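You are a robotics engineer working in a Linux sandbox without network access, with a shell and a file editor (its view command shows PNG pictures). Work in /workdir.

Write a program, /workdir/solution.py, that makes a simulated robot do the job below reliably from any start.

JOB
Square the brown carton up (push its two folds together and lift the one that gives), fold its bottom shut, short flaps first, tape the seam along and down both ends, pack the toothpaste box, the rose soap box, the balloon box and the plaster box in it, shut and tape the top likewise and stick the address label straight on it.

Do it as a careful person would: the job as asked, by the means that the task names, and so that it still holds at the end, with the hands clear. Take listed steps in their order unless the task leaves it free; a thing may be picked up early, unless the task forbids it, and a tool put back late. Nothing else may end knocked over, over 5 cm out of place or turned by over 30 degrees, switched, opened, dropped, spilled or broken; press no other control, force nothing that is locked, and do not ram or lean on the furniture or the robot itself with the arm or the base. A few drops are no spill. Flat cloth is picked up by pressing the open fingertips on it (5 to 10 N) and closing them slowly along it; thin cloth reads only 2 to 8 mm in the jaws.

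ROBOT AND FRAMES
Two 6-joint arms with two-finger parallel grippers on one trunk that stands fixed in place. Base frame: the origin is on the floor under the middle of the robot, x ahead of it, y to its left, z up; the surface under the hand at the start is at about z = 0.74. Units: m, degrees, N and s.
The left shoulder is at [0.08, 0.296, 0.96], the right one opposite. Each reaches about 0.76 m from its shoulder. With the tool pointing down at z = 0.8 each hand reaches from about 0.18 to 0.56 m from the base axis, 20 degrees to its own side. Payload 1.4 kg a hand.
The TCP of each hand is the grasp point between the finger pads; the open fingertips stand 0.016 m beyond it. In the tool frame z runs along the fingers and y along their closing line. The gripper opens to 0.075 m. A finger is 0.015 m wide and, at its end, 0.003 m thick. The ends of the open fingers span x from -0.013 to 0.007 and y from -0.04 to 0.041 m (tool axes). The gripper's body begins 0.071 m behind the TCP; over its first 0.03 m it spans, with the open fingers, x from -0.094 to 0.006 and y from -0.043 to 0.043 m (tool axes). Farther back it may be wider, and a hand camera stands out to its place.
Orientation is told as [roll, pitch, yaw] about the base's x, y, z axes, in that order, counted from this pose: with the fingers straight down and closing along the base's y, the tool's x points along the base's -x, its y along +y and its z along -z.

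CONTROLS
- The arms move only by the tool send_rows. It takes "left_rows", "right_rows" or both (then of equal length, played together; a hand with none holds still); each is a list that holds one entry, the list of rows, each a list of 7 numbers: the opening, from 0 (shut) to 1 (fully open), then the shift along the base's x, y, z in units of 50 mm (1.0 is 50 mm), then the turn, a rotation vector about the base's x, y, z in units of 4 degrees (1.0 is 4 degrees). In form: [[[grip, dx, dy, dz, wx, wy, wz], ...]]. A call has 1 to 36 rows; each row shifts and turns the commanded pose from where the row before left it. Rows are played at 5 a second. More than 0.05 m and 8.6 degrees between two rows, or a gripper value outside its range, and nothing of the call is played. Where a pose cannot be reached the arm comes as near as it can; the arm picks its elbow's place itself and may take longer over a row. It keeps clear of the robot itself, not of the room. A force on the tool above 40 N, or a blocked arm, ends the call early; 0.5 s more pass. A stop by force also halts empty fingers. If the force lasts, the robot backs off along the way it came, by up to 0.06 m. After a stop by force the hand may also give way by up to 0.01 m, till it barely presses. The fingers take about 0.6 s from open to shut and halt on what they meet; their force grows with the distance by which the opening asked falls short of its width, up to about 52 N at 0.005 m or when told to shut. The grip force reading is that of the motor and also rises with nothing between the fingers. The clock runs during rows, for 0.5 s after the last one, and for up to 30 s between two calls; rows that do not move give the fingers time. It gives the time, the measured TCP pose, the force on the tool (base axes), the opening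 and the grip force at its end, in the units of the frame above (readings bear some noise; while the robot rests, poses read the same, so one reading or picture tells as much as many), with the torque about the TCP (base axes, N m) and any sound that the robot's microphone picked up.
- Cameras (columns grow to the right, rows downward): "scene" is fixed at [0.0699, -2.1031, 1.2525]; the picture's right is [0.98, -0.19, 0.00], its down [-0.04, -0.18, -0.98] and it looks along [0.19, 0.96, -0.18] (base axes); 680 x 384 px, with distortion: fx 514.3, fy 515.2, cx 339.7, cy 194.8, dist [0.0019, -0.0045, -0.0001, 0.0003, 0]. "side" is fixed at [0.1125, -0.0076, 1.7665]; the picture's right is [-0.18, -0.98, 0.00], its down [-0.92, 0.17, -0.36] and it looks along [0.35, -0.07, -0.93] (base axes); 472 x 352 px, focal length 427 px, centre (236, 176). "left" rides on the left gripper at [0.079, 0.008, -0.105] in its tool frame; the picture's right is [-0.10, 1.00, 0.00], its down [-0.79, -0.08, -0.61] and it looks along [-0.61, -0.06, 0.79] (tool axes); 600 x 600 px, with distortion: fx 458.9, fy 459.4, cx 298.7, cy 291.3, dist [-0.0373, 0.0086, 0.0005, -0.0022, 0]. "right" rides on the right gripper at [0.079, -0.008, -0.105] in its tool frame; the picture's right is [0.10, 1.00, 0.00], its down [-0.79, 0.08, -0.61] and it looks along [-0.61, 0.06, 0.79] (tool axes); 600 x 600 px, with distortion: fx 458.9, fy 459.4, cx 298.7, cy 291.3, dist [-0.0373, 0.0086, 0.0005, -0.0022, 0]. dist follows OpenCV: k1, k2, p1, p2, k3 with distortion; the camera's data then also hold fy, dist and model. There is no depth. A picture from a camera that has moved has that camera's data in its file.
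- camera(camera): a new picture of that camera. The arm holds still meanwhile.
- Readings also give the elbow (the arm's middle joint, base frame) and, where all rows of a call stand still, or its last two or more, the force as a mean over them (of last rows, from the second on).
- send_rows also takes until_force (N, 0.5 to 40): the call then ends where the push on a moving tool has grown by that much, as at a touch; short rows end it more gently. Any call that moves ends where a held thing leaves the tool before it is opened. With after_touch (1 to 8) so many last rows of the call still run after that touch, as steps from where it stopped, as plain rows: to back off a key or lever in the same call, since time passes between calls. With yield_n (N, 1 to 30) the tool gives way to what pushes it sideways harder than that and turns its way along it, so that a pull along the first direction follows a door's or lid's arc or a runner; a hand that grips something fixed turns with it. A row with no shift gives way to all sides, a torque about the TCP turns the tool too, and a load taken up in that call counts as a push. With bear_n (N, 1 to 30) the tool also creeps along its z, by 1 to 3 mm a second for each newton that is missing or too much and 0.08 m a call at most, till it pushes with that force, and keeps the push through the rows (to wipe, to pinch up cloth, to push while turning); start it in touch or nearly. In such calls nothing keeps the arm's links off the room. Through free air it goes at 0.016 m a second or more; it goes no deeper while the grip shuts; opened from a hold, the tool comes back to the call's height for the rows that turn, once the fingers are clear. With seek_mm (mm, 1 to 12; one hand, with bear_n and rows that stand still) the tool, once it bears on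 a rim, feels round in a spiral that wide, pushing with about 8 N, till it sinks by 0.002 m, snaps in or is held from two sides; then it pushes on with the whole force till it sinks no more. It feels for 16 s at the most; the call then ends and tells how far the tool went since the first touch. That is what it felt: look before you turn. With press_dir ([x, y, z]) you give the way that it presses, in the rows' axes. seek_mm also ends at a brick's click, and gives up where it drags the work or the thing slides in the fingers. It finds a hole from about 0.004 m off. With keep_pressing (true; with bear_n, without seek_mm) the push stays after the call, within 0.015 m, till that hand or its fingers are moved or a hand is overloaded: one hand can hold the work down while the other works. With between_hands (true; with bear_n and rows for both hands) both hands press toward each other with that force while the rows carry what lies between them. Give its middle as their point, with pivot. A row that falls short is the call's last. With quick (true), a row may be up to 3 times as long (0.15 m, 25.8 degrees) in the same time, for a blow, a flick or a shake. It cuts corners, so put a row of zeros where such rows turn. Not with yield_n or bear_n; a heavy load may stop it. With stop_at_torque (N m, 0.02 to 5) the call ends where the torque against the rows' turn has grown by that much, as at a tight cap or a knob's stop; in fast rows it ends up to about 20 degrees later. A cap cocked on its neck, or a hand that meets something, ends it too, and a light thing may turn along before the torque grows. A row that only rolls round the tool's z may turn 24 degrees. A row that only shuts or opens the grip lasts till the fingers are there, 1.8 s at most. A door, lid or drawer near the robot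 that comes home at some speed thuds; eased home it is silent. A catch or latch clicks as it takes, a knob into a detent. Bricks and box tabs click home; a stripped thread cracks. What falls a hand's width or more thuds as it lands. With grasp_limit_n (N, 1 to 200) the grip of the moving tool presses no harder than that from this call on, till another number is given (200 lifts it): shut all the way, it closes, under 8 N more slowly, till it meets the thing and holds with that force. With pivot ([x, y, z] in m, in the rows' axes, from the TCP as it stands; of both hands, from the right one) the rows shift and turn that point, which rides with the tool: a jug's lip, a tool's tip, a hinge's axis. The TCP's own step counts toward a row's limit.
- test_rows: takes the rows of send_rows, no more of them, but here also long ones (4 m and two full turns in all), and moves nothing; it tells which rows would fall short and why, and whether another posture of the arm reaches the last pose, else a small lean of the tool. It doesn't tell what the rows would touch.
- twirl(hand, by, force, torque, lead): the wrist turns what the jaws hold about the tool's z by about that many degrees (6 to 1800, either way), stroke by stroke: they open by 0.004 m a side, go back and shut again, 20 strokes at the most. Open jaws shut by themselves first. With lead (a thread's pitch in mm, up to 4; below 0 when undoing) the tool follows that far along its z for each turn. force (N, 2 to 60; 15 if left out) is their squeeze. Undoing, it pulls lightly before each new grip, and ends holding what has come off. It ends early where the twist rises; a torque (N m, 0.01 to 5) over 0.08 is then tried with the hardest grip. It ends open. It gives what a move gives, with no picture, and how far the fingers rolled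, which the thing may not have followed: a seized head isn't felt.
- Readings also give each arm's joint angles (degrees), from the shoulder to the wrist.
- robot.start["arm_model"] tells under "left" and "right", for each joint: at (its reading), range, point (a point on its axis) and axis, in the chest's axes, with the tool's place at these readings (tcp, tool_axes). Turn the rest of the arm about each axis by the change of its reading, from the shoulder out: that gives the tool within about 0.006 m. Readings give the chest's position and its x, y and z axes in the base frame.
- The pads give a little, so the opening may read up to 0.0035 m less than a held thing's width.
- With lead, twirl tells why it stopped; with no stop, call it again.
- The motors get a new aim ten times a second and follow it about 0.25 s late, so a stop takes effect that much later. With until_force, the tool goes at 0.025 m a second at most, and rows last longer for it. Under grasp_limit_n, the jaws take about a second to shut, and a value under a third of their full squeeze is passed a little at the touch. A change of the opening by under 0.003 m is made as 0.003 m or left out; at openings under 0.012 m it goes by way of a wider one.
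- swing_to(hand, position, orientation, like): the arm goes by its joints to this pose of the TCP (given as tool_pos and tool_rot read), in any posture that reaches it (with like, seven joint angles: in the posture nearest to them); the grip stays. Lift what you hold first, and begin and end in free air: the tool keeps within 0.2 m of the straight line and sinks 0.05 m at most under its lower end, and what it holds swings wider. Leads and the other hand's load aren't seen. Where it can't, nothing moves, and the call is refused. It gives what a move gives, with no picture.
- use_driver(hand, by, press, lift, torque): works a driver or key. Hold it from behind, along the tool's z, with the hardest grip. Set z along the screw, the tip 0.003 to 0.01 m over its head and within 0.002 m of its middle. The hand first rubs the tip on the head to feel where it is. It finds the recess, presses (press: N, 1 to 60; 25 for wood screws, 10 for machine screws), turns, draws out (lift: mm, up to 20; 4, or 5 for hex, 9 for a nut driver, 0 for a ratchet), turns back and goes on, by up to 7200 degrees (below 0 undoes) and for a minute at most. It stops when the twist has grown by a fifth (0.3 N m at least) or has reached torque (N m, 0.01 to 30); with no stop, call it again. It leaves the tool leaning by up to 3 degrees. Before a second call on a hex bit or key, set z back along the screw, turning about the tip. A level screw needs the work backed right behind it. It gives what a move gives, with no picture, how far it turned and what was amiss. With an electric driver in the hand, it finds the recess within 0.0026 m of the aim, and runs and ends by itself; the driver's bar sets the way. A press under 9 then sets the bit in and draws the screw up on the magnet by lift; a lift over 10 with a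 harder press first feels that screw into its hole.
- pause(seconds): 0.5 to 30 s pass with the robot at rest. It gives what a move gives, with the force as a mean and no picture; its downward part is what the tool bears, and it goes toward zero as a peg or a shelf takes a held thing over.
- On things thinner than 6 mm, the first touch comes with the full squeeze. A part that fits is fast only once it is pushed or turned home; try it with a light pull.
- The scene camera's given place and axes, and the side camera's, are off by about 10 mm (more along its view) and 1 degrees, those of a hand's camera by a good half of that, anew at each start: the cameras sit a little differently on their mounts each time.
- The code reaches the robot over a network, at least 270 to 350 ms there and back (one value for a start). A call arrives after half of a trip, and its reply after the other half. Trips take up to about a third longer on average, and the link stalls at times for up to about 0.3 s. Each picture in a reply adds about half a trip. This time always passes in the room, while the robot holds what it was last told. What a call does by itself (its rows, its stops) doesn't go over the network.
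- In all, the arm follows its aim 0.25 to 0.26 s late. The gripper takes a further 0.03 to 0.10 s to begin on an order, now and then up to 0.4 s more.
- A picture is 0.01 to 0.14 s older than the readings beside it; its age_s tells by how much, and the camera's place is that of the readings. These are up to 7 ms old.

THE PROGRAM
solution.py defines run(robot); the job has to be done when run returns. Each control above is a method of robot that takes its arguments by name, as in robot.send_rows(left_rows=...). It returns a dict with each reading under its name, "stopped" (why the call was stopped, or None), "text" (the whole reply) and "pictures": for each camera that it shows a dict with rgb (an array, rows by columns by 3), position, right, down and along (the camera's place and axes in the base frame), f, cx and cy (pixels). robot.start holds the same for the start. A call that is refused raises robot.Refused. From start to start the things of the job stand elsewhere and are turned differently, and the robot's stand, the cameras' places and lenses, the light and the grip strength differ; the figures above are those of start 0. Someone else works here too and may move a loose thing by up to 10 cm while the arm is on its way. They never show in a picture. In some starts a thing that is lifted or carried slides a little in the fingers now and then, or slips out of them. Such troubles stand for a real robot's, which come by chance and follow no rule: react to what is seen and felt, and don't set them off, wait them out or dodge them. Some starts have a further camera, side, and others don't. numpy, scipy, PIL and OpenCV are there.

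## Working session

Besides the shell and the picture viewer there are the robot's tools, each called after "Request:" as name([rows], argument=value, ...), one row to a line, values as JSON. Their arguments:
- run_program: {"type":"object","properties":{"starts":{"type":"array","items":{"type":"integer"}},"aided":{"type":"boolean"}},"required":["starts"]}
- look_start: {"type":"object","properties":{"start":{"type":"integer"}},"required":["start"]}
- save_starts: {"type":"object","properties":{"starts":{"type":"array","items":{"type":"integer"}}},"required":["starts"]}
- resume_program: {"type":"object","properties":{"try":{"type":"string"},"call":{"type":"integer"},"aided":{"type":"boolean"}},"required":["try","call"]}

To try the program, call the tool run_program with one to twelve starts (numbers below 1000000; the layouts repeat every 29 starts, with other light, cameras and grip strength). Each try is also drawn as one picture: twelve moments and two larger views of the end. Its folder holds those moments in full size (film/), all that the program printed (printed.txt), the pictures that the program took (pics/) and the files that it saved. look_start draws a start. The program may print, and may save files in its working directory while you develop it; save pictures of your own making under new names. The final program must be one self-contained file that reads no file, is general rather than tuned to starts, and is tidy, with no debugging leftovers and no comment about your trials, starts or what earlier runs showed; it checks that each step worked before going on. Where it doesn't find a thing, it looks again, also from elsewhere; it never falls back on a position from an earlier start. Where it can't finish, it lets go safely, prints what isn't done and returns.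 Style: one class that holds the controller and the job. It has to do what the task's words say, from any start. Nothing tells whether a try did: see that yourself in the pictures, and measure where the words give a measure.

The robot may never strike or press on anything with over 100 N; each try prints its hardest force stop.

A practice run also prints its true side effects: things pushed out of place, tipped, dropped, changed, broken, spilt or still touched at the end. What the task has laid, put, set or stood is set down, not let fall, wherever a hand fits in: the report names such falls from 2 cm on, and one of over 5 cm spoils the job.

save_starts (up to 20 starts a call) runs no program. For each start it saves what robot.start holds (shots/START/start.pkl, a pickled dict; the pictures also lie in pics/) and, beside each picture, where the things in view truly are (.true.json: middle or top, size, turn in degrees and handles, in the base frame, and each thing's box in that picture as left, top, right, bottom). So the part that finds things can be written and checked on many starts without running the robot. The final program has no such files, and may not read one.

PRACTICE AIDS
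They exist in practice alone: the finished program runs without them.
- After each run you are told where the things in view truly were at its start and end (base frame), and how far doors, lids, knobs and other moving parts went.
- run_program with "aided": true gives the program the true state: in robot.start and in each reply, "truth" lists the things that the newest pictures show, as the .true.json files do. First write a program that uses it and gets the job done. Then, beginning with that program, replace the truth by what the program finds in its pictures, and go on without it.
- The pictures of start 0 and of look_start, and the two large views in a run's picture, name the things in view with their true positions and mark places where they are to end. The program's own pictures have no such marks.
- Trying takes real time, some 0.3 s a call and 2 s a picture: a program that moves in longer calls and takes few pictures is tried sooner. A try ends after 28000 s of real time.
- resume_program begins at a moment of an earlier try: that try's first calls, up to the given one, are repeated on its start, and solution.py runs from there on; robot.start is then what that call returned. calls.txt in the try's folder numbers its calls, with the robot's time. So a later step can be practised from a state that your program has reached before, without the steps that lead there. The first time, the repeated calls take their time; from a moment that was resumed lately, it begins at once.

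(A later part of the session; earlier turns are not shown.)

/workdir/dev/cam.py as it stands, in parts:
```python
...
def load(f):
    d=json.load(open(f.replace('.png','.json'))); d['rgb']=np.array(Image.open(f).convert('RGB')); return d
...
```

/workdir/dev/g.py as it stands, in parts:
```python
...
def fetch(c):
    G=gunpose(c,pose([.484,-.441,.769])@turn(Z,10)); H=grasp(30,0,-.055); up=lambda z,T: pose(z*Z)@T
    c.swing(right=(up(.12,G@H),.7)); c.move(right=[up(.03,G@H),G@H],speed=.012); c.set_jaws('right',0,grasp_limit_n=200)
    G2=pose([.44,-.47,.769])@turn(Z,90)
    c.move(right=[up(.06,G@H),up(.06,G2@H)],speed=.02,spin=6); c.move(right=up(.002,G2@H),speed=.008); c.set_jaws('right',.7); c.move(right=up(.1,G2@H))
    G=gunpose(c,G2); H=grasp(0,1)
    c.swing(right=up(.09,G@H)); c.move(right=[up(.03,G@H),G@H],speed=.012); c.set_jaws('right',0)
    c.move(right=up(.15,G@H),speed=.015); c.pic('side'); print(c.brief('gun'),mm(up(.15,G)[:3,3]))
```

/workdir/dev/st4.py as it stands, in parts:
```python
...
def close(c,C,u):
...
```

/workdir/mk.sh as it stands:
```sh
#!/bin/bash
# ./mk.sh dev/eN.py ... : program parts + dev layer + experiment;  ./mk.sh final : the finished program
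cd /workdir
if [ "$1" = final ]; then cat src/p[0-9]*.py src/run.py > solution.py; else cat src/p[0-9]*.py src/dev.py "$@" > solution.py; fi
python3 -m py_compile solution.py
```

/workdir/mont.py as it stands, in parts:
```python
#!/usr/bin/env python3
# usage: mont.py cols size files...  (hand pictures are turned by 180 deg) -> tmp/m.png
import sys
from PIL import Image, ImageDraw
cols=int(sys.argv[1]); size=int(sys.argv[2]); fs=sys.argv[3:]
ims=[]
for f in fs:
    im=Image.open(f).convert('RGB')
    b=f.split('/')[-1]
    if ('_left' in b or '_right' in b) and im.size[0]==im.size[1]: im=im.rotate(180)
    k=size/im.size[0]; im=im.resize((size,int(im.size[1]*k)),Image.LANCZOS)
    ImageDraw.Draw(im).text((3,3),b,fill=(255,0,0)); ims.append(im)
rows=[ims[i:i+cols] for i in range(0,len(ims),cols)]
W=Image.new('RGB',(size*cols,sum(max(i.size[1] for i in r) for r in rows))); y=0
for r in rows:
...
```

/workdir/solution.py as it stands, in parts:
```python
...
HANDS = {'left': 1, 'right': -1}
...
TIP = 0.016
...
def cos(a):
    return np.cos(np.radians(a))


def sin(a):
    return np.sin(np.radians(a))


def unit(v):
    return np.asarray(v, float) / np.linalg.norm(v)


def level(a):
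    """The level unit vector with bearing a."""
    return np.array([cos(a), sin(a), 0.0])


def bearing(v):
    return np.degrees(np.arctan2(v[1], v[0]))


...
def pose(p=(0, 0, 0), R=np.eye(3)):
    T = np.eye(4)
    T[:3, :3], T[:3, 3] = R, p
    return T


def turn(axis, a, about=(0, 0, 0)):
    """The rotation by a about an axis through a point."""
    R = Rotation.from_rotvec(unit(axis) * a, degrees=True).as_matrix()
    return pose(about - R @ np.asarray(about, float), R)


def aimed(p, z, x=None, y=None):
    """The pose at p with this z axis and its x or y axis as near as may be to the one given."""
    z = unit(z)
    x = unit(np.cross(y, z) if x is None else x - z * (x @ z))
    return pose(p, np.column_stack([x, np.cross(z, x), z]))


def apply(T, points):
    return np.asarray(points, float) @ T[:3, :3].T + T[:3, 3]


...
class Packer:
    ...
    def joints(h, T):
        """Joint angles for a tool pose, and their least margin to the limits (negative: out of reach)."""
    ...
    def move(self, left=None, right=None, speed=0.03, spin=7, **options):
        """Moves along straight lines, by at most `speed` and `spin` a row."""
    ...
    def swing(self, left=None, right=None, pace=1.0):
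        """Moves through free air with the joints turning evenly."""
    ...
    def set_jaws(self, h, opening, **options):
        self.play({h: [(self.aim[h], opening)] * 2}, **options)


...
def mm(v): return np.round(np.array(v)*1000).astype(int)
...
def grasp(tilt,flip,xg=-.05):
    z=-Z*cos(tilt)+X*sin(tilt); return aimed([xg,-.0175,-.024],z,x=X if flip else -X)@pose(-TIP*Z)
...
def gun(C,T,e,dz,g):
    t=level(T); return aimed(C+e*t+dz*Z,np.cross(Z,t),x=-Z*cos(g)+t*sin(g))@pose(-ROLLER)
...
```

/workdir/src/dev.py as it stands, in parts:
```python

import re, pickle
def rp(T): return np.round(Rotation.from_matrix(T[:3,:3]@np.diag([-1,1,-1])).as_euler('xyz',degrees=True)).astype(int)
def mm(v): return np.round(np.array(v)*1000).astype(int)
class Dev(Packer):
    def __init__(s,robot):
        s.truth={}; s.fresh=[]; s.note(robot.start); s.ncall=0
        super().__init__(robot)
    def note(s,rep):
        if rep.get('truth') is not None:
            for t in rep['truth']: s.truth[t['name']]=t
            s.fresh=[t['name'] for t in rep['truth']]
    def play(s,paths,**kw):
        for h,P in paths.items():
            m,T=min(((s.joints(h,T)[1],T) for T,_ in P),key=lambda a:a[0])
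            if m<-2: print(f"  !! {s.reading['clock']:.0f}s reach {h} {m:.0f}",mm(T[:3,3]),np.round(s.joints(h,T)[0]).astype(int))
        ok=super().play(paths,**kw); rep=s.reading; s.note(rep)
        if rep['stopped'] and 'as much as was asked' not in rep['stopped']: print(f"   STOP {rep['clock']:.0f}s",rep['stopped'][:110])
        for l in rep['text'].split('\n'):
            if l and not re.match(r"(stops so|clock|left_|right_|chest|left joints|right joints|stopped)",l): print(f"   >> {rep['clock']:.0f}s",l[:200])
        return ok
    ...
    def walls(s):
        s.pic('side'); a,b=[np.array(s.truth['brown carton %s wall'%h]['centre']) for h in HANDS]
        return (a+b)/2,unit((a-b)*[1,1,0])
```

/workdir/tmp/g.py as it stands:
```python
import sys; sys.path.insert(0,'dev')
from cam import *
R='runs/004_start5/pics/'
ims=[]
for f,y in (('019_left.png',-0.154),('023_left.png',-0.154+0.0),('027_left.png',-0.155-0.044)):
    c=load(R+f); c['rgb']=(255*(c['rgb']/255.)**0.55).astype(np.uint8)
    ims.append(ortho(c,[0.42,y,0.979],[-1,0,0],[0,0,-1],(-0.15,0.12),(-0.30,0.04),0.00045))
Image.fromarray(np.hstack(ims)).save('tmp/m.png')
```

View /workdir/tmp/m.png

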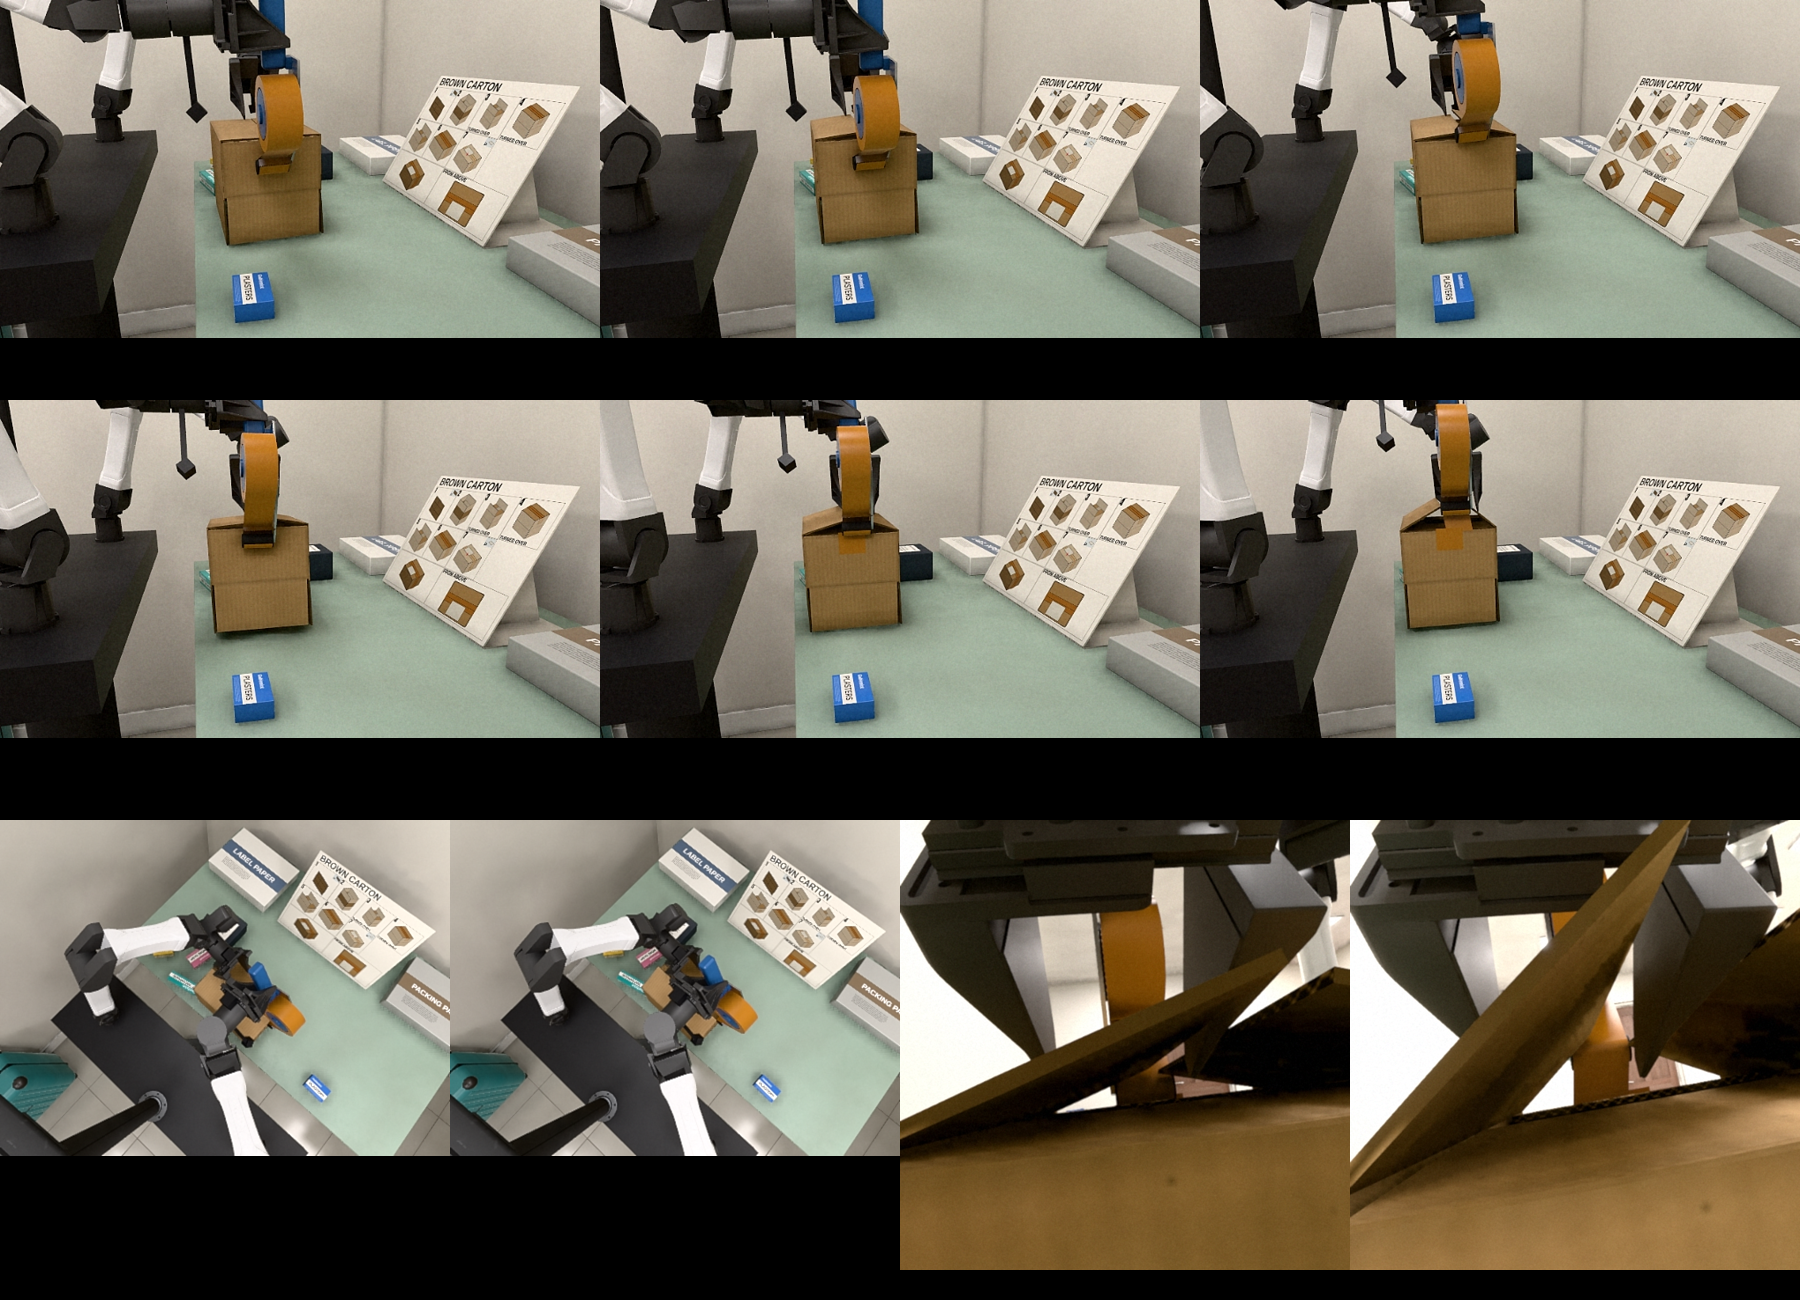

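```bash
cd /workdir
cat > tmp/s6.py <<'E'
import sys; sys.path.insert(0,'.')
from solution import *
P=Packer.__new__(Packer)
path=[(-.16,-.05,0),(-.135,.01,-5),(-.04,.012,-15),(.12,.012,-20),(.135,0,-55),(.135,-.07,-55),(.15,-.07,-30)]
for h in HANDS:
 for flip,tilts in ((0,(20,35,45)),(1,(-20,0,20))):
   out=[]
   for xc,yc in ((.40,-.12),(.48,-.12),(.55,-.12),(.40,-.04),(.48,-.04),(.55,-.04),(.45,.05)):
    best=(-999,)
    for T in range(0,360,15):
      for t in tilts:
        G=grasp(t,flip); m=99
        for top in (.93,.845):
          for w in path:
            H=gun(np.array([xc,yc,top]),T,*w)@G; W=apply(H,[-.044,0,-.17]); m=min(m,P.joints(h,H)[1],400*max(W[0]-.19,W[2]-.98)+10)
            if m<best[0]: break
        best=max(best,(round(m),T,t))
    out.append(best)
   print(h,'flip' if flip else 'nat ',out)
G=grasp(0,1)
for xc,yc in ((.40,-.12),(.44,-.12),(.48,-.12),(.40,-.06),(.44,-.06),(.48,-.06),(.44,0)):
    print(xc,yc,[(T,round(min(P.joints('right',gun(np.array([xc,yc,top]),T,*w)@G)[1] for w in path for top in (.93,.845))),mm(apply(gun(np.array([xc,yc,.845]),T,*path[5])@G,[-.044,0,-.17])).tolist()) for T in (90,105,120)])
E
python3 tmp/s6.py
```

```text
left nat  [(-33, 75, 20), (-44, 75, 20), (-49, 60, 35), (-27, 90, 20), (-40, 75, 20), (-43, 75, 20), (-25, 105, 20)]
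left flip [(35, 45, 20), (30, 45, 0), (16, 60, 0), (38, 60, 20), (30, 60, 20), (33, 60, 0), (38, 75, 20)]
right nat  [(-29, 165, 35), (-34, 150, 35), (-31, 150, 20), (-33, 165, 20), (-28, 165, 20), (-35, 150, 20), (-35, 165, 20)]
right flip [(7, 150, 20), (26, 105, 0), (35, 120, 20), (7, 165, 20), (26, 105, 0), (30, 120, 0), (7, 150, 20)]
0.4 -0.12 [(90, 6, [238, 189, 937]), (105, 18, [164, 137, 937]), (120, 10, [105, 67, 937])]
0.44 -0.12 [(90, 14, [278, 189, 937]), (105, 25, [204, 137, 937]), (120, 11, [145, 67, 937])]
0.48 -0.12 [(90, 22, [318, 189, 937]), (105, 26, [244, 137, 937]), (120, 13, [185, 67, 937])]
0.4 -0.06 [(90, 7, [238, 249, 937]), (105, 17, [164, 197, 937]), (120, 20, [105, 127, 937])]
0.44 -0.06 [(90, -5, [278, 249, 937]), (105, 24, [204, 197, 937]), (120, 21, [145, 127, 937])]
0.48 -0.06 [(90, -27, [318, 249, 937]), (105, 26, [244, 197, 937]), (120, 22, [185, 127, 937])]
0.44 0 [(90, -65, [278, 309, 937]), (105, 17, [204, 257, 937]), (120, 28, [145, 187, 937])]
```

```bash
cd /workdir && python3 - <<'E'
s=open('src/dev.py').read()
s=s.replace("        super().__init__(robot)\n","""        super().__init__(robot); s.log=[]
        if RESUME and robot.start['clock']>1:
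            st=pickle.loads(bytes.fromhex(RESUME)); t=dict(s.truth); s.__dict__.update(st); s.truth.update(t)
    def save(s):
        with open('state.pkl','ab') as f: pickle.dump((s.reading['clock'],{k:v for k,v in s.__dict__.items() if k not in ('robot','reading','log','fresh')}),f)
""")
s=s.replace("rep=s.reading; s.note(rep)\n","rep=s.reading; s.note(rep); s.save()\n")
s=s.replace("import re, pickle","import re, pickle\nRESUME=''")
open('src/dev.py','w').write(s)
open('rs.py','w').write('''#!/usr/bin/env python3
# ./rs.py TRY CALL : after mk.sh, embeds the Dev state (aims, truth, attributes) of that moment in solution.py
import sys,pickle
tr,call=sys.argv[1],int(sys.argv[2])
t=[float(l.split()[1]) for l in open(f'/workdir/runs/{tr}/calls.txt') if l.split()[0]==str(call)][0]
best=None
with open(f'/workdir/runs/{tr}/state.pkl','rb') as f:
    try:
        while True:
            c,st=pickle.load(f)
            if c<=t+.06: best=c,st
    except EOFError: pass
s=open('/workdir/solution.py').read().replace("RESUME=\'\'","RESUME=\'%s\'"%pickle.dumps(best[1]).hex()); open('/workdir/solution.py','w').write(s); print('state at',best[0],'for',t)
''')
s=open('dev/st4.py').read()
s+='''def shift(c,C,u,C1,yaw1):
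    def hand(C,u,back=0):
        f=np.cross(u,Z); return aimed(C-.0865*f+.10*Z-.02*u,-Z*cos(30)+u*sin(30),x=-u)@pose(-(TIP+back)*Z)
    c.swing(right=(hand(C,u,.08),.8)); c.move(right=hand(C,u),speed=.015); c.set_jaws('right',0,grasp_limit_n=15)
    C1=np.r_[C1,C[2]]; u1=level(yaw1)
    c.move(right=[hand(C+k*(C1-C),unit(u+k*(u1-u))) for k in (.33,.67,1)],speed=.012,spin=3); c.set_jaws('right',.6); c.move(right=hand(C1,u1,.08))
'''
open('dev/st4.py','w').write(s)
s=open('dev/g.py').read()
s=s.replace("G2=pose([.44,-.47,.769])@turn(Z,90)","G2=pose([.44,-.45,.769])@turn(Z,82)")
open('dev/g.py','w').write(s)
E
chmod +x rs.py
cat > dev/e20.py <<'E'
def run(robot):
    c=Dev(robot); C,u=c.walls(); shift(c,C,u,(.455,-.11),103)
    C,u=c.walls(); print(C,bearing(u)); close(c,C,u); fetch(c)
E
./mk.sh dev/st4.py dev/g.py dev/e20.py
```

```text
(no output)
```

Request:
resume_program(try="028_start3", call=46, aided=true)

```text
start 3: the program ran to its end; ended at 190 s after 48 calls; force stops 0; side effects: sa carton back bottom is still touched; sa carton front bottom is still touched; sa gun is still touched; picture: runs/043_start3/film.png
truly, at the start (base frame, m): toothpaste box middle [0.31, 0.191, 0.756], turned 104.0 degrees; brown carton inside top [0.405, -0.005, 0.828], turned -90.0 degrees; rose soap box middle [0.419, 0.245, 0.755], turned 168.0 degrees; balloon box middle [0.351, 0.367, 0.758], turned 138.0 degrees; plaster box middle [0.335, -0.37, 0.753], turned -93.0 degrees; address label middle [0.535, 0.24, 0.815], turned -90.0 degrees; blue tape gun middle [0.484, -0.441, 0.769], turned 10.0 degrees; brown carton right bottom flap middle [0.36, -0.21, 0.745], turned to -0.0 degrees (shut 90.0, open 0.0); brown carton back bottom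 flap middle [0.356, -0.175, 0.752], turned to 0.0 degrees (shut 90.0, open 0.0); brown carton right wall middle [0.45, -0.21, 0.745], turned to 2.0 degrees (shut 90.0, open 0.0); brown carton back wall middle [0.45, -0.175, 0.752], turned to 178.0 degrees (shut 90.0, open 0.0); brown carton right top flap middle [0.54, -0.21, 0.745], turned to -0.0 degrees (shut 90.0, open 0.0); brown carton back top flap middle [0.544, -0.175, 0.752], turned to 0.0 degrees (shut 90.0, open 0.0)
truly, at the end (base frame, m): brown carton middle [0.371, -0.147, 0.876], turned -74.0 degrees; toothpaste box middle [0.31, 0.191, 0.756], turned 104.0 degrees; brown carton inside top [0.454, -0.123, 0.921], turned -74.0 degrees; rose soap box middle [0.419, 0.245, 0.755], turned 168.0 degrees; balloon box middle [0.351, 0.367, 0.758], turned 138.0 degrees; plaster box middle [0.335, -0.37, 0.753], turned -93.0 degrees; address label middle [0.535, 0.24, 0.815], turned -90.0 degrees; brown carton left bottom flap middle [0.433, -0.043, 0.923], turned to 90.0 degrees (shut 90.0, open 0.0); brown carton left wall middle [0.42, -0.002, 0.876], turned to 92.1 degrees (shut 90.0, open 0.0); blue tape gun middle [0.45, -0.459, 0.908], turned 75.0 degrees; brown carton back bottom flap middle [0.494, -0.104, 0.927], turned to 90.3 degrees (shut 90.0, open 0.0); brown carton front bottom flap middle [0.412, -0.135, 0.927], turned to 90.3 degrees (shut 90.0, open 0.0); brown carton back wall middle [0.536, -0.092, 0.876], turned to 87.9 degrees (shut 90.0, open 0.0); brown carton left top flap middle [0.419, -0.002, 0.786], turned to -0.0 degrees (shut 90.0, open 0.0); brown carton right bottom flap middle [0.474, -0.195, 0.923], turned to 90.0 degrees (shut 90.0, open 0.0); brown carton front top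 flap middle [0.372, -0.147, 0.783], turned to 0.9 degrees (shut 90.0, open 0.0)
truly, parts that move: brown carton right bottom flap turns from 90 (shut) to 0 (open) degrees: -0 at the start, -0 to 124.2 on the way, 90 at the end; brown carton back bottom flap turns from 90 (shut) to 0 (open) degrees: 0 at the start, -0.6 to 90.3 on the way, 90.3 at the end; brown carton right wall turns from 90 (shut) to 0 (open) degrees: 2 at the start, 2 to 92.1 on the way, 92.1 at the end; brown carton back wall turns from 90 (shut) to 0 (open) degrees: 178 at the start, 87.9 to 178 on the way, 87.9 at the end; brown carton right top flap turns from 90 (shut) to 0 (open) degrees: -0 at the start, -0 to -0 on the way, 0 at the end; brown carton back top flap turns from 90 (shut) to 0 (open) degrees: 0 at the start, -2.8 to 1.3 on the way, -2.7 at the end; brown carton left wall turns from 90 (shut) to 0 (open) degrees: 87.7 at the start, 87.7 to 92.1 on the way, 92.1 at the end; brown carton left bottom flap turns from 90 (shut) to 0 (open) degrees: 0.1 at the start, 0.1 to 130.5 on the way, 90 at the end
  !! 97s reach right -11 [ 386 -196 1059] [ 10  20  63  99  60 -93]
[ 0.453 -0.109  0.876] 100.85010462979737
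shorts l tip[470 -25 897] F[ 2 -3  3] w0 r tip[ 500 -182  895] F[0 2 4] w1 bbf:0 fbf:-1 i:[ 453 -105  921]y-79tNone lbf:130 rbf:124
turned l tip[469 -35 918] F[ 0 -2  1] w0 r tip[ 453 -150 1055] F[-1 -1 -1] w1 bbf:0 fbf:-1 i:[ 453 -105  921]y-79tNone lbf:106 rbf:66
bridge l tip[469 -35 918] F[-1 -2  2] w0 r tip[435 -59 914] F[-2 -2  3] w1 bbf:0 fbf:-1 lbf:106 rbf:103
fork l tip[522  -5 984] F[-3  0 -1] w49 r tip[435 -58 914] F[2 0 4] w1 bbf:0 fbf:-1 lbf:100 rbf:103
lean l tip[480 -15 965] F[1 1 8] w3 r tip[435 -58 914] F[1 0 3] w1 bbf:46 fbf:-1 lbf:100 rbf:102
out l tip[480 -15 964] F[-1  2  7] w3 r tip[353 -78 995] F[-2 -1 -1] w1 bbf:46 fbf:1 i:[ 452 -106  921]y-78tNone lbf:85 rbf:89
far1 l tip[465 -16 963] F[4 0 7] w33 r tip[359 -69 994] F[-4 -2  0] w0 bbf:48 fbf:9 i:[ 446 -104  921]y-80tNone lbf:86 rbf:89
near l tip[454 -20 961] F[3 0 6] w33 r tip[ 424 -124  927] F[0 4 6] w0 bbf:54 fbf:90 i:[ 452 -123  921]y-74tNone lbf:90 rbf:90
far l tip[439 -20 929] F[ 0  0 14] w56 r tip[ 424 -125  927] F[-1  4  6] w0 bbf:89 fbf:90 i:[ 452 -123  921]y-74tNone lbf:90 rbf:90
held l tip[439 -20 929] F[-1  1 14] w56 r tip[ 442 -194 1011] F[0 0 1] w1 bbf:90 fbf:90 i:[ 454 -123  921]y-74tNone lbf:90 rbf:90
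gun not seen
tape:[ 450 -459  908]y75t3 [ 446 -453  919]
```

```bash
cd /workdir && ls . dev src runs | head -120
```

```text
.:
__pycache__
dev
mk.sh
mont.py
pics
rs.py
runs
shots
solution.py
src
start0
tmp

dev:
cam.py
e1.py
e10.py
e11.py
e12.py
e13.py
e14.py
e15.py
e16.py
e17.py
e18.py
e19.py
e2.py
e20.py
e3.py
e4.py
e5.py
e6.py
e7.py
e8.py
e9.py
g.py
kin.py
lib.py
st.py
st2.py
st3.py
st4.py

runs:
003_start0
004_start5
005_start3
006_start3
007_start3
008_start3
009_start22
010_start3
011_start3
012_start3
013_start3
014_start3
015_start3
016_start3
017_start3
018_start3
019_start3
020_start3
021_start3
022_start22
022_start26
022_start6
023_start3
024_start3
025_start3
026_start3
027_start3
028_start3
029_start3
030_start3
031_start3
032_start3
033_start3
034_start3
035_start3
036_start3
037_start3
038_start3
039_start3
040_start3
041_start3
042_start3
043_start3

src:
dev.py
p0.py
p1.py
```

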